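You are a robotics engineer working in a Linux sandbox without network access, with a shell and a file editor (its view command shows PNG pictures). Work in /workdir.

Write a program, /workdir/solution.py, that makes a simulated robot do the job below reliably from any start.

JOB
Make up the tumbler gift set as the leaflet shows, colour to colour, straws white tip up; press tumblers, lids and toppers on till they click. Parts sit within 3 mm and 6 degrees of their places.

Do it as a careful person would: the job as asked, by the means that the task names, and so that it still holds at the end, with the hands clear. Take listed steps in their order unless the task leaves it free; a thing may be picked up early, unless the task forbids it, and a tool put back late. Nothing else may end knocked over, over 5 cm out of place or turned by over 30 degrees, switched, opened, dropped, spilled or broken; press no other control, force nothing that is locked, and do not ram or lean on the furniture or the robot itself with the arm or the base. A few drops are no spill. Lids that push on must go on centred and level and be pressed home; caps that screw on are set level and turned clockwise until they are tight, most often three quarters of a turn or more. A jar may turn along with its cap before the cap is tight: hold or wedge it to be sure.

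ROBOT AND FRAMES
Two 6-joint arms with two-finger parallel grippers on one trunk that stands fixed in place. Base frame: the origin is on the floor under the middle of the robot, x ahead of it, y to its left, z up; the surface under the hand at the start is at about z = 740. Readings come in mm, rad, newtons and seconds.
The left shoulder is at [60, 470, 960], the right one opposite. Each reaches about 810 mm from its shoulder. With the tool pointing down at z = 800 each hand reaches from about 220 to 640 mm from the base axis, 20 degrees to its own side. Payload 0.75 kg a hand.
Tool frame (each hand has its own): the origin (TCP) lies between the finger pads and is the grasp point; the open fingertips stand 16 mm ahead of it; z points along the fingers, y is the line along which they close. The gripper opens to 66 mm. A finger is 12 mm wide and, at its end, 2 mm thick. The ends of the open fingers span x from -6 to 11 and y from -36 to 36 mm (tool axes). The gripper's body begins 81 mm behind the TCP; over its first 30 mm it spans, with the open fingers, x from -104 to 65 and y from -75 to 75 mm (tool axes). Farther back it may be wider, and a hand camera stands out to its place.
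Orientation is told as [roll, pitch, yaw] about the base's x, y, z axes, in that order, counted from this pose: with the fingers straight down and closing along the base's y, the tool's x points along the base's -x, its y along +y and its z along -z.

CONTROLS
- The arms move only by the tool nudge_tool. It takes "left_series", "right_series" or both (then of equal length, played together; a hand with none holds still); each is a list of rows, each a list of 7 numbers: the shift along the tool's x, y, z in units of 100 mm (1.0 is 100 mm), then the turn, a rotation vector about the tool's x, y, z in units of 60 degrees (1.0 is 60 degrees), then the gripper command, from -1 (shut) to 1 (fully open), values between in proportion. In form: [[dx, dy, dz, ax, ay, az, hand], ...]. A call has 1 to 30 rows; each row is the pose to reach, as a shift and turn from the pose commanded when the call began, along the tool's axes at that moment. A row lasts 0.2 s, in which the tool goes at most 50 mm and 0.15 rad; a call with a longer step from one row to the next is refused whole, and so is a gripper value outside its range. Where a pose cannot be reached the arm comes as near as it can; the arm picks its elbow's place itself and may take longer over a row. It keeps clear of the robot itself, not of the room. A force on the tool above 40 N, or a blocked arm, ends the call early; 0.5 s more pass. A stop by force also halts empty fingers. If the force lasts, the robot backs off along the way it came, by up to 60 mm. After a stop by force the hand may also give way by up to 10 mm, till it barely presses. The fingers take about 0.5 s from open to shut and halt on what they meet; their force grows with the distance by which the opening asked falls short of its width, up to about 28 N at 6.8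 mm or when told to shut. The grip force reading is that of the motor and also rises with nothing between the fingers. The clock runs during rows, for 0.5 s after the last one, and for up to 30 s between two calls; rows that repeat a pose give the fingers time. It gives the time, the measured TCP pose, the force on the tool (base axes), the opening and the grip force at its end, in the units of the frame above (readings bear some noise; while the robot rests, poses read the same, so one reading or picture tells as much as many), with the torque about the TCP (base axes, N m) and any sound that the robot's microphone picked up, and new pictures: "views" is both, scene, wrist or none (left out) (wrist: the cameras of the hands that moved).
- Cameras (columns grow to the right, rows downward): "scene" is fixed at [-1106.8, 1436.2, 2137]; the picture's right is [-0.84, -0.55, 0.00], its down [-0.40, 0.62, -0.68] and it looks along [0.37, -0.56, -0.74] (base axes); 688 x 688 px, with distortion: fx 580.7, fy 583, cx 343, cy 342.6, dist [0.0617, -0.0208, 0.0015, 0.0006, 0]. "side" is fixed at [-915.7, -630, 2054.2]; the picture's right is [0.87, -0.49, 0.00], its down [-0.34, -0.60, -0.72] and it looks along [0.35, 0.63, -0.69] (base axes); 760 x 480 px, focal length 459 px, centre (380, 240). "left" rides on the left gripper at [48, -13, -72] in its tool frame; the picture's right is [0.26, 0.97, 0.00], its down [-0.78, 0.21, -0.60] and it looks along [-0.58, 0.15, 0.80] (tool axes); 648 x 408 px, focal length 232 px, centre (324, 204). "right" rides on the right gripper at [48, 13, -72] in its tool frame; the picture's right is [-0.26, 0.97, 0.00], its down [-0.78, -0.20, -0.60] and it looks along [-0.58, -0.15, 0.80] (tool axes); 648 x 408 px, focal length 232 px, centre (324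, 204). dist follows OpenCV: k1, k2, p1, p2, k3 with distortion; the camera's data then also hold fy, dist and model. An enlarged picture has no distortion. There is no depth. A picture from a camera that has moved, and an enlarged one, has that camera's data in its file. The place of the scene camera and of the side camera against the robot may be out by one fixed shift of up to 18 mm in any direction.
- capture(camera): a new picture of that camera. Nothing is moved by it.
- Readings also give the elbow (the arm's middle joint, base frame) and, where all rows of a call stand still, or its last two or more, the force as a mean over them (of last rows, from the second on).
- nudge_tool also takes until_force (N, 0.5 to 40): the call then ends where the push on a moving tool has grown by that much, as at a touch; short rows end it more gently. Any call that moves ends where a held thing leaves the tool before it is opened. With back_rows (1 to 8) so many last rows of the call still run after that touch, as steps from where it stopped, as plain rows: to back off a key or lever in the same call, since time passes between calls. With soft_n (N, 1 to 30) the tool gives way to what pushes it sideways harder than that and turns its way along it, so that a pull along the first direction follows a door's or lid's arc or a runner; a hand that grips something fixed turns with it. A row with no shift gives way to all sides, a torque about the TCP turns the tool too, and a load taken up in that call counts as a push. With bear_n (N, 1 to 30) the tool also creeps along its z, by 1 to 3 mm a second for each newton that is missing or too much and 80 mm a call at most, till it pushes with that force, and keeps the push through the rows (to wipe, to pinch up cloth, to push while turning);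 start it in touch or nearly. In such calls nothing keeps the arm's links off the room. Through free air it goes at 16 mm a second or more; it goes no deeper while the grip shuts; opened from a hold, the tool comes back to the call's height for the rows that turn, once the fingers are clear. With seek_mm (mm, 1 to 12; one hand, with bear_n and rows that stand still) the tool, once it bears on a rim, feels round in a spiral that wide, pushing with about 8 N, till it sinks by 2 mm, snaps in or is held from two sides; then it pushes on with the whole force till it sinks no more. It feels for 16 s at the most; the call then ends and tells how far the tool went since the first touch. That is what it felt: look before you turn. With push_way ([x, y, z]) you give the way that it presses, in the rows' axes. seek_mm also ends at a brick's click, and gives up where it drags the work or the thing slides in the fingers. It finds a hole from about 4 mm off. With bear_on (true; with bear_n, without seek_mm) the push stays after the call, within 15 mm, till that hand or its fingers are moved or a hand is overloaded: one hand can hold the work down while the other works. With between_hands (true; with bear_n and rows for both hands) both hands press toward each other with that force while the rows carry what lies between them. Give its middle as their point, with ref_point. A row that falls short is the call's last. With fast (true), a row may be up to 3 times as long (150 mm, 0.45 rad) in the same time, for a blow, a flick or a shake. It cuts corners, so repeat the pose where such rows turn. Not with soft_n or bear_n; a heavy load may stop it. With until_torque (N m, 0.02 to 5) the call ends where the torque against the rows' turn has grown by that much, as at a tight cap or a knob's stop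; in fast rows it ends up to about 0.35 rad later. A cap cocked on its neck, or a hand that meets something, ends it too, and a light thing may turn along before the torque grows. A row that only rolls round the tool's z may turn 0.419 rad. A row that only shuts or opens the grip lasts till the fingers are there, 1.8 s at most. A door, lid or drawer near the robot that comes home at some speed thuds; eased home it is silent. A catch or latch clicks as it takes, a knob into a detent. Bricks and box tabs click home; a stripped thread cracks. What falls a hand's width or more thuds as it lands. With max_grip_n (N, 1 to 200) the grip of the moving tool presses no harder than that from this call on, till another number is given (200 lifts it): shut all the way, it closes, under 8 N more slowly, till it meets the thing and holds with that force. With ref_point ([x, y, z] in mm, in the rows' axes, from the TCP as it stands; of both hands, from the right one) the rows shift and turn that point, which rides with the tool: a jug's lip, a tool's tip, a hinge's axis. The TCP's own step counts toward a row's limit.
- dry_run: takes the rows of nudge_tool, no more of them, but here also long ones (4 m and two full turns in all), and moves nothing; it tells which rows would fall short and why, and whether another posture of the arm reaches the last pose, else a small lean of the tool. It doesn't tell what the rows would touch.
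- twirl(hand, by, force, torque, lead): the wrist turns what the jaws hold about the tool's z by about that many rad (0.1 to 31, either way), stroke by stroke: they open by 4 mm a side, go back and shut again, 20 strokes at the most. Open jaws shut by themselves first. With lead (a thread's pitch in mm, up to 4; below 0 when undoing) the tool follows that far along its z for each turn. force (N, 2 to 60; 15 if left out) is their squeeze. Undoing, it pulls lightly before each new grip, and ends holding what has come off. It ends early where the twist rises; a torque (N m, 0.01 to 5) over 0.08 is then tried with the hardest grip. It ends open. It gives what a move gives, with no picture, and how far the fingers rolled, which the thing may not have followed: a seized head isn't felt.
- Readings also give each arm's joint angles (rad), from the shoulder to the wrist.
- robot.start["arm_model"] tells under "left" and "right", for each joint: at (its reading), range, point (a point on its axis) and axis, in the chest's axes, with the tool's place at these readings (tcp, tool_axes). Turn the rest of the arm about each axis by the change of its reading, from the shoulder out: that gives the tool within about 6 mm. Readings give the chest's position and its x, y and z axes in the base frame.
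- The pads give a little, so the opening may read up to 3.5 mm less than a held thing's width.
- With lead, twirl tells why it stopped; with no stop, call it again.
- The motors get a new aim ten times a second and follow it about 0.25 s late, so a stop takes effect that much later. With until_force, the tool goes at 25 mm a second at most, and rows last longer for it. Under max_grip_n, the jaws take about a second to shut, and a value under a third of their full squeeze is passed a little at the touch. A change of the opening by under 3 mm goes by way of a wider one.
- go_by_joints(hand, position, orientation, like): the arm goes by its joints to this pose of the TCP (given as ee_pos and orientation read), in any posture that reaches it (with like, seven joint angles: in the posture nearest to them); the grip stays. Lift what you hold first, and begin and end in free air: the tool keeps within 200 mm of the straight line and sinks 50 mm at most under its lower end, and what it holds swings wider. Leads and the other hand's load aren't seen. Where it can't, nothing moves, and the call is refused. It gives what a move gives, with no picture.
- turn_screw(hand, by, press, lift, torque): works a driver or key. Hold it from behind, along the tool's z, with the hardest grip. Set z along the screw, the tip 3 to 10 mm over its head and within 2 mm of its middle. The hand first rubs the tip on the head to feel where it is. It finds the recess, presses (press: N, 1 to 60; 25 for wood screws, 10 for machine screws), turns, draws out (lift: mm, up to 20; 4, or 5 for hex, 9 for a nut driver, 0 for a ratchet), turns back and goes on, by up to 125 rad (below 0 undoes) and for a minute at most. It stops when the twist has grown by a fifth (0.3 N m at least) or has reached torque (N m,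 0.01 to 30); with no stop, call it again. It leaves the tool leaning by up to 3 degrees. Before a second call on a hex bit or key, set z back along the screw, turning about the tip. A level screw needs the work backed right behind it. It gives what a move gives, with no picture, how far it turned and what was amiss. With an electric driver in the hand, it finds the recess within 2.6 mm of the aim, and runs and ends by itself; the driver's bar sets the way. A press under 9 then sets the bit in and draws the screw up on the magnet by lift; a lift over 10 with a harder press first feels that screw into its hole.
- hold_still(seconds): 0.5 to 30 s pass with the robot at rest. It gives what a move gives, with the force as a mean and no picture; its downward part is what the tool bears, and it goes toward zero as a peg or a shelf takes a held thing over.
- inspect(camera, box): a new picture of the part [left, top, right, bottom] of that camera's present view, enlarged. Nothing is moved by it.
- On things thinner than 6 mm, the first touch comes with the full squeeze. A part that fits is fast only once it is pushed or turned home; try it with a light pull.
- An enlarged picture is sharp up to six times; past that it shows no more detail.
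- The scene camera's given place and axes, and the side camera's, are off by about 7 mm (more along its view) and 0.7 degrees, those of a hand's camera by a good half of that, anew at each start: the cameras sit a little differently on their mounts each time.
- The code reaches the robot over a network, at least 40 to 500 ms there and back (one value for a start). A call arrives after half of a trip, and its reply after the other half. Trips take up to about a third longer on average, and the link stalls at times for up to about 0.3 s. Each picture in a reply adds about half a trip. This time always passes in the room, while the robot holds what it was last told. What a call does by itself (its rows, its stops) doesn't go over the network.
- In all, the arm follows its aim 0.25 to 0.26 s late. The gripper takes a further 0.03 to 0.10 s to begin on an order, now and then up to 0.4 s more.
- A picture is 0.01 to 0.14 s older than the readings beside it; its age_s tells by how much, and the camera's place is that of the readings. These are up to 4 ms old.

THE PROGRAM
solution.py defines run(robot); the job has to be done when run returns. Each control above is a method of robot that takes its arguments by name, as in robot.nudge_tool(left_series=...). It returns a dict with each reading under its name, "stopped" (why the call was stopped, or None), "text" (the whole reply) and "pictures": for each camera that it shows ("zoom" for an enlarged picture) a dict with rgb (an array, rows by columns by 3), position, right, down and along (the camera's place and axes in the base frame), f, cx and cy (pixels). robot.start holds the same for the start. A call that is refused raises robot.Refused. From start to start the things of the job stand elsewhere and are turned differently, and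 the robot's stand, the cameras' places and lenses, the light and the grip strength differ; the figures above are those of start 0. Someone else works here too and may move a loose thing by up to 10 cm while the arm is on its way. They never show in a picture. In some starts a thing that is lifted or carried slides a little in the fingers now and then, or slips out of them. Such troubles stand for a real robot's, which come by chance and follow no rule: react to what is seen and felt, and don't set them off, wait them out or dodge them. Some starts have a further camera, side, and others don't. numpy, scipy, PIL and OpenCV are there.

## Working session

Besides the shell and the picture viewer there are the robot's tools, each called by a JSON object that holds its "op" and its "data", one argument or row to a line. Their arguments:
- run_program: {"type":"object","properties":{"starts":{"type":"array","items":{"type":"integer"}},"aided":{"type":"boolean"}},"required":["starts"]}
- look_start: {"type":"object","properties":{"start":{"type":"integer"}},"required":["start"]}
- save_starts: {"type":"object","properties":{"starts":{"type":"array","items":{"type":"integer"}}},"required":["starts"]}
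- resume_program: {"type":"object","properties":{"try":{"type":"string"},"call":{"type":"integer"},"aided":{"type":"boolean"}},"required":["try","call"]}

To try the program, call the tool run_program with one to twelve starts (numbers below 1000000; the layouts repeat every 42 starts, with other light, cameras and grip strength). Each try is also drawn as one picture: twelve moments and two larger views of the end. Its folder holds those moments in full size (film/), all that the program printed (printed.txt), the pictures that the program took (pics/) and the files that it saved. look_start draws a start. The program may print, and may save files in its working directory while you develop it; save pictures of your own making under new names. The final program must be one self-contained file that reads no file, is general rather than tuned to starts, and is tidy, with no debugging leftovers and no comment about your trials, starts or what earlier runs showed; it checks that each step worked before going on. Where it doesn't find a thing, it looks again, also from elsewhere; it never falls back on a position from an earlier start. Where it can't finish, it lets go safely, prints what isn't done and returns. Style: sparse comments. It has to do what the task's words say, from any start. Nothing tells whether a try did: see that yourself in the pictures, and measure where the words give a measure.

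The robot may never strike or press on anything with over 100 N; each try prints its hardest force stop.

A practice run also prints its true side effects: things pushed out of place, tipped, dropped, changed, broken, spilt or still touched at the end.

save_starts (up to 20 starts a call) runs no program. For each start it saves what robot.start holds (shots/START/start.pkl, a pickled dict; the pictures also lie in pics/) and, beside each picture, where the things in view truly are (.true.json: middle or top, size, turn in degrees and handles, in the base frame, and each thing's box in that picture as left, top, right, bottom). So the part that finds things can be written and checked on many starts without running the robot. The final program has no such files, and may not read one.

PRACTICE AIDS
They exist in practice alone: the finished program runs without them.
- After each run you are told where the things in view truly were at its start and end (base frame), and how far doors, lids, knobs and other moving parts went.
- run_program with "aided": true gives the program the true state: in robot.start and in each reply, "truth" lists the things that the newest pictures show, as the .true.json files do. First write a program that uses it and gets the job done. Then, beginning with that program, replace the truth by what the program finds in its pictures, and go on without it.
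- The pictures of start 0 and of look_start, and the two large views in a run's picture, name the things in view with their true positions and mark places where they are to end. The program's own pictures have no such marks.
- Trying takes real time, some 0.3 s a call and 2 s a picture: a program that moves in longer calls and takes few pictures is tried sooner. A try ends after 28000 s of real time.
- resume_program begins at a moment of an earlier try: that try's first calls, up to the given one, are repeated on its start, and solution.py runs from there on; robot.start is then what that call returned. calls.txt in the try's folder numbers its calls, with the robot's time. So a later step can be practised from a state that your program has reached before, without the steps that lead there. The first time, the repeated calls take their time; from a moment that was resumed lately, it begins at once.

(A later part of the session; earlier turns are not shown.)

```bash
cd /workdir; wc -l dev/src/*; cat dev/src/1_kin* dev/src/4_motion*
```

```text
   191 dev/src/1_kin.py
   554 dev/src/2_vision.py
   253 dev/src/3_find.py
   171 dev/src/4_motion.py
   225 dev/src/5_pilot.py
   192 dev/src/6_scout.py
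   243 dev/src/7_plan.py
   459 dev/src/8_job.py
  2288 total
"""Make up the tumbler gift set: boots, tumblers, lids, straws and toppers, colour to colour.

One Kalman filter holds the arms' calibration and the pose of every part. It is fed by fitting
the parts' outlines to the pictures of the hand cameras, and every grasp and fit is steered by it.
"""
import itertools
from collections import Counter, namedtuple

import cv2
import numpy as np
from scipy import ndimage
from scipy.spatial import cKDTree
from scipy.spatial.transform import Rotation

# ---------------------------------------------------------------- geometry (mm, rad, N)

TABLE = 740.0
TRAY_FLOOR = 744.0
UP = np.array([0.0, 0.0, 1.0])
DOWN = np.diag([-1.0, 1.0, -1.0])
DEG = np.pi / 180


def norm(v):
    return np.linalg.norm(v, axis=-1)


def unit(v):
    return v / np.maximum(norm(v), 1e-9)[..., None]


def ramp(x, low, high):
    return np.clip((x - low) / (high - low), 0, 1)


def rotation(vector):
    return Rotation.from_rotvec(vector).as_matrix()


def rotvec(matrix):
    return Rotation.from_matrix(matrix).as_rotvec()


def spin(axis, angle):
    angle = np.asarray(angle, float)
    i, j = (axis + 1) % 3, (axis + 2) % 3
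    m = np.zeros(angle.shape + (3, 3))
    m[..., axis, axis] = 1
    m[..., i, i] = m[..., j, j] = np.cos(angle)
    m[..., j, i] = np.sin(angle)
    m[..., i, j] = -np.sin(angle)
    return m


def swing(a, b):
    """The least rotation that takes direction a to direction b."""
    axis = np.cross(a, b)
    return rotation(unit(axis) * np.arctan2(norm(axis), a @ b))


def bearing(v):
    return np.arctan2(v[..., 1], v[..., 0])


def wrapped(angle, period=2 * np.pi):
    return (angle + period / 2) % period - period / 2


def frame(axis):
    """Axes whose z is the given direction and whose y is level."""
    return spin(2, bearing(axis)) @ spin(1, np.arccos(np.clip(axis[..., 2], -1, 1)))


def attitude(yaw, tilt):
    """Tool axes with level jaws; a positive tilt leans the hand towards its camera."""
    return spin(2, yaw) @ spin(1, -np.asarray(tilt)) @ DOWN


def carried(twists, arm):
    """Twists (6 by n) told about a point that lies `arm` farther on."""
    moved = twists.copy()
    moved[:3] += np.cross(twists[3:].T, arm).T
    return moved


# ---------------------------------------------------------------- the arms

UPPER_ARM, FOREARM, HAND = np.hypot(300, 59.55), 300.0, 199.8
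CRANK = np.arctan2(59.55, 300)
LOWEST = np.array([-3.0, -1.75, 0.1, -2.95, 0.24, -2.95])
HIGHEST = np.array([3.0, 1.2, 3.05, 2.95, 2.12, 2.95])
GRIP = np.array([3.5, 0.0, 12.0])

Chain = namedtuple('Chain', 'p R elbow wrist axes')


def shoulder(side):
    return np.array([60.0, -470.0 * side, 960.0])


def forward(side, q):
    waist = spin(2, side * q[..., 0])
    elbow = shoulder(side) + (waist @ spin(1, q[..., 1] + CRANK))[..., 2] * UPPER_ARM
    forearm = waist @ spin(1, q[..., 1] + q[..., 2])
    wrist = elbow + forearm[..., 2] * FOREARM
    rolled = forearm @ spin(2, side * q[..., 3])
    R = rolled @ spin(1, q[..., 4]) @ spin(2, side * q[..., 5])
    axes = np.stack([side * waist[..., 2], waist[..., 1], waist[..., 1],
                     side * forearm[..., 2], rolled[..., 1], side * R[..., 2]], -2)
    return Chain(wrist + R[..., 2] * HAND, R, elbow, wrist, axes)


def inverse(side, p, R):
    """Joint angles with the wrist bent downward; NaN beyond reach."""
    d = p - R[..., 2] * HAND - shoulder(side)
    span = norm(d)
    span = np.where((span > 60) & (span < UPPER_ARM + FOREARM - 0.2), span, np.nan)
    heading = bearing(d)
    slope = np.arctan2(norm(d[..., :2]), d[..., 2])
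    upper = slope - np.arccos((UPPER_ARM ** 2 + span ** 2 - FOREARM ** 2) / (2 * UPPER_ARM * span))
    fore = slope + np.arccos((FOREARM ** 2 + span ** 2 - UPPER_ARM ** 2) / (2 * FOREARM * span))
    m = np.swapaxes(spin(2, heading) @ spin(1, fore), -1, -2) @ R
    return np.stack([side * heading, upper - CRANK, fore - upper + CRANK,
                     side * np.arctan2(m[..., 1, 2], m[..., 0, 2]),
                     np.arccos(np.clip(m[..., 2, 2], -1, 1)),
                     side * np.arctan2(m[..., 2, 1], -m[..., 2, 0])], -1)


def within_limits(q):
    return ((q >= LOWEST) & (q <= HIGHEST)).all(-1)


def levers(side, chain, point):
    """How a point of the hand moves with each joint (... by 6 by 3)."""
    base = np.broadcast_to(shoulder(side), chain.p.shape)
    pivots = np.stack([base, base, chain.elbow] + [chain.wrist] * 3, -2)
    return np.cross(chain.axes, point[..., None, :] - pivots)


def gravity(side, q, payload=0.0):
    """Torque of the arm's weight about each joint, in N m."""
    chain = forward(side, q)
    hand = chain.wrist + chain.R @ np.array([-15.0, 0.0, 90.0])
    masses = ((0.8, (shoulder(side) + 2 * chain.elbow) / 3, 2),
              (0.74, 0.4 * chain.elbow + 0.6 * chain.wrist, 3), (0.7, hand, 6), (payload, chain.p, 6))
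    return sum(-0.00981 * kg * levers(side, chain, centre)[..., 2] * (np.arange(6) < joints)
               for kg, centre, joints in masses)


def camera_mount(side):
    along = unit(np.array([-0.5768, -0.1528 * side, 0.8025]))
    right = np.array([-0.256 * side, 0.9667, 0.0])
    right = unit(right - along * (right @ along))
    return np.array([48.0, 12.7 * side, -72.0]), np.stack([right, np.cross(along, right), along], 1)


# Cross-sections of a finger (x from, x to, y from, y to, z) and the hand's blocks, in tool axes.
FINGER = np.array([[-2, 8, 0, 2.5, 16], [-12.5, 15, 2.5, 15, -14], [-23, 32, 5, 24, -42],
                   [-27, 29, 4, 25, -55], [-23, 18, 3, 26, -81]])
FINGER_EDGES = (((-1.81, 0, 16), (-12.31, 2.88, -14), (-1, -1, 0)),
                ((-1.81, 0, 16), (7.9, 0, 15.9), (0, -1, 1)),
                ((7.87, 2.36, 16), (12.06, 10.61, -4), (1, 1, 1)))


def hand_blocks(side):
    return (((-30, 25), (-75, 75), (-105, -81)), ((-30, 25), (-30, 30), (-210, -105)),
            ((-106, -60), (-24, 24), (-135, -92)), ((-60, -30), (-15, 15), (-135, -105)),
            ((25, 66), (13 * side - 12, 13 * side + 12), (-98, -68)))


def finger_hulls(gap):
    rings = [[[(x, k * (gap / 2 + y), s[4]) for x in s[:2] for y in s[2:4]] for s in FINGER] for k in (1, -1)]
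    return [np.array(a + b) for finger in rings for a, b in zip(finger, finger[1:])]


def finger_points(gap):
    heights = np.r_[np.arange(16, -15, -5), np.arange(-24, -82, -9)]
    sections = np.stack([np.interp(-heights, -FINGER[:, 4], column) for column in FINGER.T], 1)
    return np.array([(x, k * (gap / 2 + y), s[4]) for s in sections for k in (1, -1)
                     for x, y in ((s[0], s[2]), (s[1], s[2]), (s[0], s[3]), (s[1], s[3]),
                                  (s[:2].mean(), s[3]))])


def block_points(side):
    points = []
    for block in hand_blocks(side):
        ticks = [np.linspace(a, b, int((b - a) / 20) + 2) for a, b in block]
        points += [p for p in itertools.product(*ticks) if any(c in ends for c, ends in zip(p, block))]
    return np.array(points)


# ---------------------------------------------------------------- moving the soft arms

# A joint rests anywhere in a band about its command: it sags under load and sticks by friction.
GIVE = np.array([23.0, 3.0, 2.5, 16.0, 7.5, 18.0]) / 1000
STICK = np.array([4.7, 4.3, 6.0, 1.7, 3.3, 3.6]) / 1000
STICK_PER_LOAD = np.array([0.0, 1.3, 0.0, 0.0, 0.0, 0.0]) / 1000
STIFFNESS = np.array([43.0, 265.0, 227.0, 10.0, 37.0, 10.0])
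OPEN = 66.0


class Mishap(Exception):
    """A step did not work; the job takes stock and tries again."""


class Arm:
    def __init__(self, name, start):
        self.name, self.side = name, -1 if name == 'left' else 1
        self.balance = white_balance(start['pictures'][name]['rgb'])
        self.read(start)
        self.command = self.q.copy()
        self.in_step = False
        self.jaws = OPEN
        self.payload = 0.0
        self.trim = np.zeros((2, 6))
        self.body = block_points(self.side)

    def read(self, reply):
        coarse = np.array(reply[self.name + '_joint angles'], float)[[0, 1, 3, 4, 5, 6]]
        R = Rotation.from_euler('xyz', reply[self.name + '_orientation']).as_matrix() @ DOWN
        fine = inverse(self.side, np.array(reply[self.name + '_ee_pos'], float), R)
        self.q = fine if abs(fine - coarse).max() < 0.02 else coarse
        self.gap = float(reply[self.name + '_finger_gap'])

    def aim_for(self, q, way):
        """The command that brings the joints to q when they go the given way (0: at rest)."""
        load = gravity(self.side, q, self.payload)
        half = STICK + STICK_PER_LOAD * abs(load) + (self.trim[1] - self.trim[0]) / 2
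        return q - GIVE * load + self.trim.mean(0) + way * np.maximum(half, 0.001)

    def learn(self, q, way):
        miss = np.clip(q - self.q, -0.006, 0.006)
        self.trim += miss * np.where(way == np.array([[-1], [1]]), 0.2, 0.03) * (way != 0)
        self.trim = np.clip(self.trim, -0.03, 0.03)


def eased(count):
    return (1 - np.cos(np.linspace(0, np.pi, count + 1)[1:])) / 2


def strides(side, path, reach, turn):
    """The length of each step of a joint path, as a share of the allowed shift or turn."""
    chain = forward(side, path)
    turns = norm(rotvec(np.swapaxes(chain.R[:-1], 1, 2) @ chain.R[1:]))
    return np.max([norm(np.diff(chain.p, axis=0)) / reach, turns / turn,
                   abs(np.diff(path, axis=0)).max(1) / (1.2 * turn)], 0)


def swept(side, a, b, speed):
    """Rows from a to b by the joints, starting and ending gently."""
    length = strides(side, np.linspace(a, b, 9), 40 * speed, 0.135).max() * 8
    count = int(length) + 3
    pace = np.minimum(np.minimum(np.arange(count) + 1, count - np.arange(count) - 0.5) / 2.5, 1)
    return a + np.outer(np.cumsum(pace) / pace.sum(), b - a)


class Driver:
    """Plays joint paths through the robot's Cartesian rows."""

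    def __init__(self, robot):
        self.robot = robot
        self.arms = [Arm(name, robot.start) for name in ('left', 'right')]
        self.clicked = False

    def call(self, control, **arguments):
        try:
            reply = getattr(self.robot, control)(**arguments)
        except self.robot.Refused as refusal:
            raise Mishap(f'{control} was refused: {refusal}')
        if 'left_ee_pos' in reply:
            for arm in self.arms:
                arm.read(reply)
        self.clicked |= 'snap' in reply['text'] or 'click' in reply['text']
        return reply

    def play(self, arm, commands):
        path = np.vstack([arm.command, commands])
        parts = np.ceil(strides(arm.side, path, 47.0, 0.143) + 1e-6).astype(int)
        path = np.vstack([np.linspace(a, b, n + 1)[1:] for a, b, n in zip(path, path[1:], parts)])
        for chunk in np.array_split(path, (len(path) + 29) // 30):
            start, chain = forward(arm.side, arm.command), forward(arm.side, chunk)
            rows = np.c_[(chain.p - start.p) @ start.R / 100, rotvec(start.R.T @ chain.R) / (60 * DEG),
                         np.full(len(chunk), arm.jaws / 33 - 1)]
            reply = self.call('nudge_tool', **{arm.name + '_series': rows.tolist()})
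            arm.command = chunk[-1]
            if reply['stopped'] or 'out of reach' in reply['text']:
                arm.command, arm.in_step = arm.q.copy(), False
                raise Mishap(f'the {arm.name} arm was stopped: {reply["stopped"] or "out of reach"}')

    def follow(self, arm, path, free=True):
        """Bring the readings along a joint path, leading each joint by its friction."""
        steps = np.diff(np.vstack([arm.q, path]), axis=0)
        way = np.sign(steps) * (abs(steps).sum(0) > 0.0004) * (abs(steps) > 1e-6)
        commands = arm.aim_for(path, way)
        before = arm.q  #D
        self.play(arm, np.vstack([commands, commands[-1], arm.aim_for(path[-1], 0)]))
        DBG.servo(arm, before, path, way, commands, free)  #D
        if free:
            arm.learn(path[-1], way[-1])

    def jump(self, arm, q):
        """An absolute move, which also tells for certain what the arm is commanded to."""
        command = arm.aim_for(q, 0)
        chain = forward(arm.side, command)
        reply = self.call('go_by_joints', hand=arm.name, position=chain.p.tolist(),
                          orientation=Rotation.from_matrix(chain.R @ DOWN).as_euler('xyz').tolist(),
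                          like=np.insert(command, 2, 0).tolist())
        arm.in_step = not reply['stopped']
        arm.command = command if arm.in_step else arm.q.copy()

    def grip(self, arm, jaws, rows=3):
        arm.jaws = float(np.clip(jaws, 0, OPEN))
        self.play(arm, np.tile(arm.command, (rows, 1)))

    def push(self, arm, forces):
        """Bear straight down with one force after another until something clicks."""
        q = arm.q.copy()
        chain = forward(arm.side, q)
        lever = levers(arm.side, chain, chain.p)
        yielding = lever / 1000 / STIFFNESS[:, None]
        lead = arm.aim_for(q, np.tanh(-yielding[:, 2] * forces[0] / 0.003))
        for force in forces:
            self.play(arm, np.linspace(arm.command, lead - force * yielding[:, 2], 4)[[1, 2, 3, 3, 3]])
            aside = (forward(arm.side, arm.q).p - chain.p) * [1, 1, 0]
            DBG.note('  pushed', aside, DBG.force(arm))  #D
            if self.clicked:
                break
            lead -= 0.8 * yielding @ np.linalg.solve(lever.T @ yielding, aside)


# ---------------------------------------------------------------- keeping clear

# An upright box with rounded corners; a cylinder has no half sizes.
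Block = namedtuple('Block', 'x y top radius yaw half_x half_y', defaults=(0.0, 0.0, 0.0))
TRUNK = [Block(-20, 0, 852, 0, 0, 210, 600)] + [Block(*shoulder(side)[:2], 1010, 65) for side in (-1, 1)]
LINK_RADIUS = 38.0


def distances(points, blocks):
    """Distance of each point from the nearest block."""
    nearest = np.full(points.shape[:-1], np.inf)
    low, high = points.reshape(-1, 3).min(0), points.reshape(-1, 3).max(0)
    for b in blocks:
        size = b.radius + np.hypot(b.half_x, b.half_y) + 70
        if low[2] > b.top + 70 or (low[:2] - size > b[:2]).any() or (high[:2] + size < b[:2]).any():
            continue
        local = abs((points[..., :2] - b[:2]) @ spin(2, b.yaw)[:2, :2])
        aside = norm(np.maximum(local - [b.half_x, b.half_y], 0)) - b.radius
        nearest = np.minimum(nearest, np.maximum(aside, points[..., 2] - b.top))
    return nearest


def placed(chain, points):
    return chain.p[..., None, :] + points @ np.swapaxes(chain.R, -1, -2)


def link_points(chain):
    """Centres of balls that cover the forearm."""
    shares = np.linspace(0, 1, 8)[:, None]
    return chain.wrist[..., None, :] * (1 - shares) + chain.elbow[..., None, :] * shares
```

```bash
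cd /workdir; cat dev/src/5_pilot* dev/src/7_plan*
```

```text
def strain(q):
    """How ill a posture suits fine work; inf where the arm cannot take it."""
    cost = (4 * ramp(q[..., 2], 0.8, 0.42) ** 2 + 4 * ramp(q[..., 4], 0.6, 0.24) ** 2
            + 0.5 * q[..., 3] ** 2 + 0.35 * q[..., 5] ** 2)
    return np.where(within_limits(q) & (q[..., 2] > 0.42), cost, np.inf)


YAWS = np.arange(-180, 180, 10) * DEG
CRUISE = 1040.0


class Pilot:
    """Moves the hands about the bench without touching anything, and looks with their cameras."""

    def __init__(self, robot):
        self.robot = robot
        self.driver = Driver(robot)
        self.arms = self.driver.arms
        self.world = World(self.arms)
        self.terrain = Terrain.unseen()
        self.parked = set()
        self.bound_for, self.retreats = {}, {}
        self.cautions = []

    def other(self, arm):
        return self.arms[arm is self.arms[0]]

    def held(self, arm):
        return next((thing for thing in self.world.things if thing.holder is arm), None)

    def blocks(self, ignore=()):
        found = TRUNK + self.cautions
        found += [Block(*thing.last[:2], thing.last[2] + thing.height / 2, thing.radius + 5)
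                  for thing in self.world.things if thing.p is None and thing.last is not None]
        for thing in self.world.known():
            if thing.holder or thing in ignore:
                continue
            p, R = self.world.pose(thing)
            if thing.kind == 'stand':
                found.append(Block(*p[:2], p[2] + 22, 0, bearing(R[:, 0]), 130, 61))
                found += [Block(*(p + R[:, 0] * ring.x)[:2], p[2] + ring.top, ring.radius) for ring in thing.pieces]
            else:
                lean = R[:, 2] * thing.height / 2
                top = p[2] + max(2 * lean[2], 0) + thing.radius * norm(R[:2, 2])
                found.append(Block(*(p + lean)[:2], top, thing.radius, bearing(lean), norm(lean[:2])))
        return found

    def hull(self, arm):
        """Points on the hand and on what it holds, in tool axes."""
        points, thing = [finger_points(arm.gap), finger_points(max(arm.gap, arm.jaws)), arm.body], self.held(arm)
        if thing:
            p, R = self.world.local(thing)
            ring = spin(2, np.arange(12) * np.pi / 6)[..., 0] * thing.radius
            points += [p + (ring + z * UP) @ R.T for z in np.linspace(0, thing.height, int(thing.height / 20) + 2)]
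        return np.unique(np.vstack(points), axis=0)

    def from_arm(self, arm, points):
        """Distance of points from an arm, where it stands and where it is about to go."""
        chain = self.world.chain(arm, np.array([arm.q] + self.bound_for.get(arm, [])))
        hand, links = (cKDTree(part.reshape(-1, 3)).query(points, distance_upper_bound=150)[0]
                       for part in (placed(chain, self.hull(arm)), link_points(chain)))
        return np.minimum(hand - 6, links - LINK_RADIUS)

    def clearance(self, points, ignore=()):
        return np.minimum(distances(points, self.blocks(ignore)), points[..., 2] - TRAY_FLOOR)

    def path_room(self, arm, path):
        chain = self.world.chain(arm, path)
        room = 60
        for points, radius in ((placed(chain, self.hull(arm)), 0), (link_points(chain), LINK_RADIUS)):
            nearest = np.min([self.clearance(points), self.terrain.clearance(points),
                              self.from_arm(self.other(arm), points)], 0)
            room = np.minimum(room, nearest.min(-1) - radius)
        return room

    def grip_pose(self, arm):
        p, R = self.world.tool(arm)
        return p + R @ GRIP, R

    def reading_for(self, arm, point, R):
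        q = self.world.joints(arm, point - R @ GRIP, R)
        if not np.isfinite(q).all():
            raise Mishap(f'the {arm.name} hand cannot reach there')
        return q

    def line(self, arm, points, R, step=10.0, free=True):
        """Move the grasp point along straight lines through the given points."""
        start, axes = self.grip_pose(arm)
        path = []
        for point in np.reshape(points, (-1, 3)):
            turn = rotvec(R @ axes.T)
            shares = eased(int(max(1.5 * norm(point - start) / step, 1.5 * norm(turn) / 0.06)) + 2)
            path.append(self.reading_for(arm, start + np.outer(shares, point - start),
                                         rotation(np.outer(shares, turn)) @ axes))
            start, axes = point, R
        self.parked.discard(arm)
        self.driver.follow(arm, np.vstack(path), free)

    def raised(self, arm, q, height, pull=0):
        """The pose q at least so high, and drawn in towards the shoulder by `pull` or as far as need be."""
        chain = forward(arm.side, q)
        inward = unit((shoulder(arm.side) - chain.p) * [1, 1, 0])
        points = chain.p + UP * max(height - chain.p[2], 0) + np.outer(pull + np.arange(0, 200, 10), inward)
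        options = inverse(arm.side, points, chain.R)
        options = options[within_limits(options) & (options[:, 2] > 0.4)]
        return options[0] if len(options) and (pull or height > chain.p[2]) else q

    def regain(self, arm):
        """After a stop, the arm's command is known again only by an absolute move."""
        if not arm.in_step:
            self.driver.jump(arm, self.raised(arm, arm.q, forward(arm.side, arm.q).p[2] + 5))

    def travel(self, arm, q):
        """Go to the readings q by the shortest way that keeps clear of everything."""
        self.parked.discard(arm)
        self.retreats.pop(arm, None)
        self.regain(arm)
        ends = self.path_room(arm, np.array([arm.q, q]))
        low = forward(arm.side, np.array([arm.q, q])).p[:, 2].min() - 1
        best = -np.inf, None
        detours = itertools.product(np.arange(0, max(1200 - low, 60), 30), (0, 80, 160))
        for lift, pull in sorted(detours, key=sum):
            stops = [arm.q, self.raised(arm, arm.q, low + lift), self.raised(arm, arm.q, low + lift, pull),
                     self.raised(arm, q, low + lift, pull), self.raised(arm, q, low + lift), q]
            legs = [(a, b) for a, b in zip(stops, stops[1:]) if abs(a - b).max() > 0]
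            dense = np.vstack([swept(arm.side, a, b, 0.5) for a, b in legs])
            points = forward(arm.side, dense).p
            aside = norm((points[:, None] - points[[0, -1]])[..., :2])
            wanted = (np.where(ends < 0, ends * ramp(aside, 25, 10), ends) - 3 + 0.12 * aside).min(1).clip(max=24)
            spare = (self.path_room(arm, dense) - wanted).min()
            if spare > -18 and spare - (lift + pull) / 60 > best[0]:
                best = spare - (lift + pull) / 60, legs
                note = f'  travel {arm.name} lift {lift:.0f} pull {pull} spare {spare:.0f} ends'  #D
            if spare >= -1:
                best = 0, legs
                note = f'  travel {arm.name} lift {lift:.0f} pull {pull} spare {spare:.0f} ends'  #D
                break
        DBG.note(note if best[1] else 'no way', ends)  #D
        if not best[1]:
            raise Mishap(f'there is no clear way for the {arm.name} arm')
        pace = 0.7 if self.held(arm) else 1.0
        self.driver.follow(arm, np.vstack([swept(arm.side, a, b, pace) for a, b in best[1]]))

    def park(self, arm):
        if arm not in self.parked:
            arm.jaws = arm.jaws if self.held(arm) else OPEN
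            self.travel(arm, self.reading_for(arm, np.array([330, -500.0 * arm.side, CRUISE]), attitude(0, 0)))
            self.parked.add(arm)

    def vantage(self, arm, point, wish, ignore=()):
        """Cost and readings of the best pose for seeing a point.

        `wish` rates the line of sight: its heading, slope, length and angle from the fingers.
        """
        yaw, tilt, gaze, reach = (a.ravel() for a in np.meshgrid(
            YAWS, np.arange(-10, 61, 10) * DEG, np.array([10, 17, 24, 31, 40]) * DEG,
            [170, 220, 280, 340, 400, 480, 580]))
        R = attitude(yaw, tilt)
        ray = (R @ unit(np.c_[-np.sin(gaze), 0 * gaze - 0.13 * arm.side, np.cos(gaze)])[..., None])[..., 0]
        q = self.world.joints(arm, point - reach[:, None] * ray - R @ camera_mount(arm.side)[0], R)
        cost = wish(bearing(ray), -np.arcsin(ray[:, 2]), reach, gaze) + 0.4 * strain(q)
        order = np.argsort(cost)[:min(np.isfinite(cost).sum(), 600)]
        shares = np.linspace(0.15, 0.9, 16)
        best = np.inf, None
        for chunk in (order[k:k + 40] for k in range(0, len(order), 40)):
            if cost[chunk[0]] > best[0]:
                break
            sight = point - ((1 - shares)[:, None] * (reach[:, None] * ray)[chunk, None])
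            hiding = np.minimum(distances(sight, self.blocks(ignore)), self.from_arm(self.other(arm), sight))
            room = self.path_room(arm, q[chunk])
            total = cost[chunk] + 6 * ramp((hiding / shares).min(1), 25, -10) + 3 * ramp(room, 50, 25)
            total[room < 25] = np.inf
            best = min(best, (total.min(), q[chunk[total.argmin()]]), key=lambda option: option[0])
        return best

    def picture(self, arm, subjects=()):
        """A picture from the arm's camera, enlarged about the given points."""
        world = self.world
        for each in self.arms:
            world.drift(each, each.q)
        p, R = world.camera(arm, arm.q)
        whole = self.robot.start['pictures'][arm.name]
        size = np.array(whole['rgb'].shape[1::-1])
        d = (np.reshape(subjects, (-1, 3)) - p) @ R
        if len(d) and d[:, 2].min() > 20:
            uv = np.clip([whole['cx'], whole['cy']] + whole['f'] * d[:, :2] / d[:, 2:], 0, size)
            share = max(((np.ptp(uv, axis=0) + 24) / size).max(), whole['f'] / d[:, 2].mean() / 4, 0.2)
            if share < 0.85:
                half = share * size / 2
                middle = np.clip((uv.min(0) + uv.max(0)) / 2, half, size - half)
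                box = np.r_[middle - half, middle + half].round().astype(int).tolist()
                return world.view(arm, self.driver.call('inspect', camera=arm.name, box=box)['pictures']['zoom'])
        return world.view(arm, self.driver.call('capture', camera=arm.name)['pictures'][arm.name])

    def look(self, arm, things, subjects=(), others=3):
        """Fit the given things, and a few of their neighbours, to a new picture."""
        world = self.world
        view = self.picture(arm, subjects)
        DBG.look(self, view, things)  #D
        fits = {thing: world.fit(view, thing) for thing in things}
        for thing, fit in fits.items():
            if thing.holder and fit.seen >= 8 and not matches(fit):
                DBG.note('  retry', fit)  #D
                before = world.P.copy()
                world.loosen(thing, [5, 0.5, 5, 1, 8, 1], thing.grasped)
                slid = world.fit(view, thing, 0.6)
                if matches(slid, 0.6):
                    fits[thing] = slid
                else:
                    world.P = before
                    world.loosen(thing, [1.5, 0.3, 1.5, 0.5, 3, 0.5], thing.grasped)
        self.align(view, others, things)
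        DBG.looked(self, view, fits)  #D
        return fits

    def align(self, view, count, done=()):
        """Fit the nearest things that stand in a picture, which also tells where the camera is."""
        world = self.world
        near = {thing: norm(world.pose(thing)[0] - view.p) for thing in world.known()
                if not thing.holder and thing.kind != 'socket' and thing not in done}
        for thing in sorted(near, key=near.get):
            if count and near[thing] < 550 and view.sees(world.solid(thing)).any():
                count -= matches(world.fit(view, thing))


# ---------------------------------------------------------------- choosing how to take hold

# seat: height of the part's underside on what takes it; entry: how far it goes into that;
# width: what the jaws meet; berth: their opening about it; press: the force that clicks it on;
# tips: how high the fingertips stay on a standing part; least: how high they must be to put it on;
# fallen: where along its axis a part that does not stand is gripped.
Handling = namedtuple('Handling', 'onto seat entry width berth press mass tips least fallen')
HANDLING = {
    'boot': Handling('stand', 22, 8, 60, 66, 0, 0.03, [14], 9, [13, 18]),
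    'tumbler': Handling('boot', 4, 22, 53, 66, 16, 0.15, [104], 40, [45, 80]),
    'lid': Handling('tumbler', 122, 8, 54, 66, 16, 0.02, [10.8], 5.5, [13.2]),
    'straw': Handling('lid', -110, 128, 8, 30, 0, 0.0, [146, 106], 131, [150, 112, 70, 30]),
    'topper': Handling('straw', 155, 10, 23, 44, 12, 0.0, [11], 2, [16]),
}
TILTS = np.arange(-70, 70.1, 10) * DEG
ATTITUDES = Rotation.random(2500, random_state=0).as_matrix()

# A grip is the hand's tilt against the part's axis and the height of the grasp point on that axis.
Grips = namedtuple('Grips', 'tilt height')
Hold = namedtuple('Hold', 'arm height R')
Plan = namedtuple('Plan', 'cost hold spot meeting taker', defaults=(None, None, None, None))


def overhang(tilt):
    """How far the fingertips reach below the grasp point."""
    return 4 * np.cos(tilt) + 5.5 * abs(np.sin(tilt))


def about_grip(points, R, height):
    """Points of a hand in the frame of the part that it holds."""
    return (points - GRIP) @ np.swapaxes(R, -1, -2) + UP * np.asarray(height)[..., None, None]


def grips_on(thing, standing=True):
    handling = HANDLING[thing.kind]
    choices = (TILTS, handling.tips) if standing else (YAWS, handling.fallen)
    tilt, height = (a.ravel() for a in np.meshgrid(*choices))
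    height = height + standing * overhang(tilt)
    body = about_grip(block_points(1), attitude(0, tilt), height)
    beyond = abs(body[..., 2] - thing.height / 2) - thing.height / 2
    clear = np.maximum(norm(body[..., :2]) - thing.radius, beyond).min(1) > 12
    return Grips(tilt[clear], height[clear])


def grip_cost(thing, grips):
    """How ill each grip suits standing the part up and putting it on."""
    tilt = grips.tilt / DEG
    if thing.kind == 'straw':
        cost = np.where(tilt < 0, 2 + abs(tilt) / 25, ((tilt - 15) / 30) ** 2)
    else:
        cost = ((tilt - 10) / 22) ** 2
    high = grips.height - overhang(grips.tilt) >= HANDLING[thing.kind].least
    return np.where(high & (abs(tilt) < (76 if thing.kind == 'straw' else 66)), cost, np.inf)


def rise(point, R, gap, floor):
    """How far a grasp point must be raised for the fingertips to stay on top of the floor."""
    return np.maximum(floor - 0.7 - point[..., 2] - (R[..., 2, :] @ (finger_points(gap)[:20] - GRIP).T).min(-1), 0)


class Planner(Scout):
    """Picks the arm and its grip for each part, and a change of grip where one will not do."""

    def base_of(self, thing):
        return self.stand if thing.kind == 'boot' else self.parts[HANDLING[thing.kind].onto, thing.colour]

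    def mouth(self, thing):
        """The middle of the opening or tip at which the part goes onto its base."""
        base, handling = self.base_of(thing), HANDLING[thing.kind]
        p, R = self.world.pose(base)
        x = next(piece.x for piece in base.pieces if base is not self.stand or piece.paint == thing.colour)
        return p + R @ [x, 0, handling.seat + handling.entry]

    def seat(self, thing):
        """Where the middle of the part's underside belongs."""
        return self.mouth(thing) - UP * HANDLING[thing.kind].entry

    def grip_of(self, thing):
        p, R = self.world.local(thing)
        return Grips(np.array([np.arctan2(-R[0, 2], -R[2, 2])]), np.array([(GRIP - p) @ R[:, 2]]))

    def awkwardness(self, arm, points, R, gap, lifts, ignore):
        """Cost of each grasp point and attitude of the hand; inf where it cannot be taken."""
        cost = np.zeros(R.shape[:-2])
        for lift in lifts:
            q = self.world.joints(arm, points + lift - R @ GRIP, R)
            effort = strain(q)
            fit = np.isfinite(cost + effort)
            cost[~fit] = np.inf
            if not fit.any():
                break
            chain = self.world.chain(arm, q[fit])
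            fingers, body, links = placed(chain, finger_points(gap)), placed(chain, arm.body), link_points(chain)
            near = distances(fingers, self.blocks(ignore)).min(-1)
            rest = np.minimum(self.clearance(body, [t for t in ignore if not t.seated]).min(-1),
                              self.clearance(links).min(-1) - LINK_RADIUS)
            tight = (8 * ramp(near, 10, 1) ** 2 + 10 * ramp(rest, 22, 4) ** 2
                     + 4 * ramp(self.terrain.clearance(fingers).min(-1), 6, -12)
                     + 8 * ramp(self.terrain.clearance(body).min(-1), 25, -25))
            cost[fit] = np.where((near > 1) & (rest > 4), np.maximum(cost[fit], effort[fit] + tight), np.inf)
        return cost

    def ground_costs(self, arm, thing, grips, foot, axes=np.eye(3), floor=0.0):
        """Costs, by grip and yaw, of holding a part that rests with these axes on `foot`."""
        berth = HANDLING[thing.kind].berth
        R = axes @ attitude(YAWS, grips.tilt[:, None])
        points = foot + axes[:, 2] * grips.height[:, None, None]
        raised = rise(points, R, berth, floor)
        cost = self.awkwardness(arm, points + raised[..., None] * UP, R, berth, (0, 50 * UP), (thing,))
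        return np.where((raised < 3) & (abs(R[..., 2, 1]) < 0.2), cost + raised + 8 * abs(R[..., 2, 1]), np.inf)

    def seat_costs(self, arm, thing, grips):
        handling = HANDLING[thing.kind]
        ignore = (thing,) if thing.kind == 'boot' else (thing, self.base_of(thing))
        return self.awkwardness(arm, self.seat(thing) + UP * grips.height[:, None, None],
                                attitude(YAWS, grips.tilt[:, None]), min(handling.width + 12, OPEN),
                                (0, (handling.entry + 28) * UP), ignore)

    def choices(self, thing):
        """The grips to be had on a part as it lies or is held, and for each arm their costs and holds."""
        if thing.holder:
            grips = self.grip_of(thing)
            return grips, {arm: (np.array([0 if arm is thing.holder else np.inf]), [None]) for arm in self.arms}
        foot, R = self.world.pose(thing)
        standing = self.world.stands(thing)
        grips, axes, options = grips_on(thing, standing), np.eye(3) if standing else frame(R[:, 2]), {}
        foot = foot + (R[:, 2] - axes[:, 2]) * grips.height[0]
        R = axes @ attitude(YAWS, grips.tilt[:, None])
        for arm in self.arms:
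            costs = self.ground_costs(arm, thing, grips, foot, axes, self.world.solid(thing)[:, 2].min())
            for hold in thing.tried:
                costs += 2.5 * (hold.arm is arm) * ramp((R * hold.R).sum((-1, -2)), 2.4, 3)
            options[arm] = costs.min(1), [Hold(arm, grips.height[i], R[i, k]) for i, k in enumerate(costs.argmin(1))]
        return grips, options

    def free_spots(self, thing, rating, count):
        """The best rated places where a part can stand on bare ground with room about it."""
        spots = Terrain.SPOTS.reshape(-1, 3)
        room = distances(spots, [block._replace(top=np.inf) for block in self.blocks([thing])]) - thing.radius
        bare = self.terrain.bare_around().ravel() - thing.radius
        cost = np.where((room > 14) & (bare > 7), rating(spots) + 3 * ramp(room, 60, 14) + ramp(bare, 25, 7), np.inf)
        found = []
        while len(found) < count and np.isfinite(cost.min()):
            found.append(spots[cost.argmin()])
            cost[norm(spots - found[-1]) < 45] = np.inf
        return found

    def plan(self, thing):
        grips, options = self.choices(thing)
        plans = []
        for arm, (costs, holds) in options.items():
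            total = costs + self.seat_costs(arm, thing, grips).min(1) + grip_cost(thing, grips)
            plans.append(Plan(total.min(), holds[total.argmin()]))
        fresh = grips_on(thing)
        for detours, beyond in ((self.relays, 8), (self.handovers, 8 if thing.kind == 'straw' else 22)):
            if min(plan.cost for plan in plans) > beyond + 4 * thing.counts['regrips']:
                onward = {arm: self.seat_costs(arm, thing, fresh).min(1) + grip_cost(thing, fresh) for arm in self.arms}
                plans += [plan._replace(cost=plan.cost + 4 * thing.counts['regrips'])
                          for plan in detours(thing, grips, options, onward)]
        best = min(plans, key=lambda plan: plan.cost)
        if not np.isfinite(best.cost):
            raise Mishap(f'the {thing} is out of reach')
        return best

    def relays(self, thing, grips, options, onward):
        """Plans that stand the part on the bench on the way and take it anew."""
        if thing.kind == 'straw':
            return []
        leaning = grip_cost(thing, grips)
        first = min(self.arms, key=lambda arm: (options[arm][0] + leaning).min())
        second = min(self.arms, key=lambda arm: onward[arm].min())
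        costs, holds = options[first]

        def stretch(spots):
            return sum(np.maximum(norm((spots - shoulder(arm.side))[:, :2]) - 530, 0) ** 2 for arm in (first, second)) / 3000

        plans = []
        for spot in self.free_spots(thing, stretch, 8 * np.isfinite(costs + leaning).any()):
            out = costs + leaning + self.ground_costs(first, thing, grips, spot).min(1)
            on = (onward[second] + self.ground_costs(second, thing, grips_on(thing), spot).min(1)).min()
            plans.append(Plan(2 + max(out.min(), on) + 0.4 * min(out.min(), on), holds[out.argmin()], spot))
        return plans

    def handovers(self, thing, grips, options, onward):
        """Plans that pass the part from hand to hand in the air."""
        plans, fresh = [], grips_on(thing)
        again = grip_cost(thing, fresh)
        if thing.kind == 'straw':
            again = np.where(np.isfinite(again), np.inf, 0)
        for giver, (costs, holds) in options.items():
            later = np.minimum(onward[self.other(giver)], 14 + again)
            meetings = self.meetings(giver, thing) if np.isfinite(costs).any() else None
            for i in np.argsort(costs)[:min(np.isfinite(costs).sum(), 16)]:
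                given = Grips(grips.tilt[i], grips.height[i])
                pairs = self.crowding(giver, thing, given, fresh) + later[:, None]
                plan = self.meet(giver, thing, given, fresh, pairs, *meetings)
                plans.append(plan._replace(cost=2 + 0.5 * costs[i] + plan.cost, hold=holds[i]))
        return plans

    def meetings(self, giver, thing):
        """Costs, grasp points and attitudes with which an arm can hold a part out to the other."""
        spots = np.array(list(itertools.product((300, 380, 460), (-70, 0, 70), (850, 930, 1030))), float)
        room = np.minimum(self.clearance(spots, [thing]), self.terrain.clearance(spots))
        cost = np.where(room > 55, (spots[:, 2] - 850) / 120, np.inf)[:, None]
        cost = cost + 0.6 * strain(inverse(giver.side, spots[:, None] - ATTITUDES @ GRIP, ATTITUDES))
        spot, turn = np.nonzero(cost < 5)
        keep = np.random.default_rng(0).permutation(len(spot))[:1500]
        spots, R = spots[spot[keep]], ATTITUDES[turn[keep]]
        cost = self.awkwardness(giver, spots, R, HANDLING[thing.kind].berth, (0, -80 * R[..., 2]), [thing])
        cost = 0.6 * cost + (spots[:, 2] - 850) / 120
        return cost[cost < 6], spots[cost < 6], R[cost < 6]

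    def crowding(self, giver, thing, given, fresh):
        """Cost of a second hand on a held part, by its grip and its yaw about the part."""
        fingers, taker = finger_points(HANDLING[thing.kind].berth), self.other(giver)
        trees = [cKDTree(about_grip(points, attitude(0, given.tilt), given.height)) for points in (fingers, giver.body)]
        R, spare = attitude(YAWS, fresh.tilt[:, None]), np.inf
        for points, margins in ((fingers, (8, 20)), (taker.body, (20, 26))):
            points = about_grip(points, R, fresh.height[:, None])
            for tree, margin in zip(trees, margins):
                spare = np.minimum(spare, tree.query(points, distance_upper_bound=margin + 12)[0].min(-1) - margin)
        return np.where(spare > 0, 4 * ramp(spare, 12, 0), np.inf)

    def meet(self, giver, thing, given, fresh, pairs, costs, spots, R):
        """The best meeting of the hands for one grip of the giver."""
        taker, berth = self.other(giver), HANDLING[thing.kind].berth
        grip, yaw = np.unravel_index(np.argsort(pairs, axis=None)[:min(np.isfinite(pairs).sum(), 40)], pairs.shape)
        if not len(grip) or not len(costs):
            return Plan(np.inf)
        axes = (R @ attitude(0, given.tilt).T)[:, None]
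        points = spots[:, None] + axes[..., 2] * (fresh.height[grip] - given.height)[:, None]
        taking = axes @ attitude(YAWS[yaw], fresh.tilt[grip])
        ends = spots[:, None] + axes[..., 2] * (np.linspace(0, thing.height, 5) - given.height)[:, None]
        costs = costs + 10 * ramp(self.clearance(ends, [thing]).min(1) - thing.radius, 30, 0)
        costs = costs[:, None] + pairs[grip, yaw]
        rough = costs + 0.6 * strain(inverse(taker.side, points - taking @ GRIP, taking))
        best = np.unravel_index(np.argsort(rough, axis=None)[:60], rough.shape)
        total = costs[best] + 0.6 * self.awkwardness(taker, points[best], taking[best], berth,
                                                     (0, -80 * taking[best][..., 2]), [thing])
        i, k = (index[total.argmin()] for index in best)
        return Plan(total.min(), meeting=(spots[i], R[i]), taker=Hold(taker, fresh.height[grip[k]], taking[i, k]))
```

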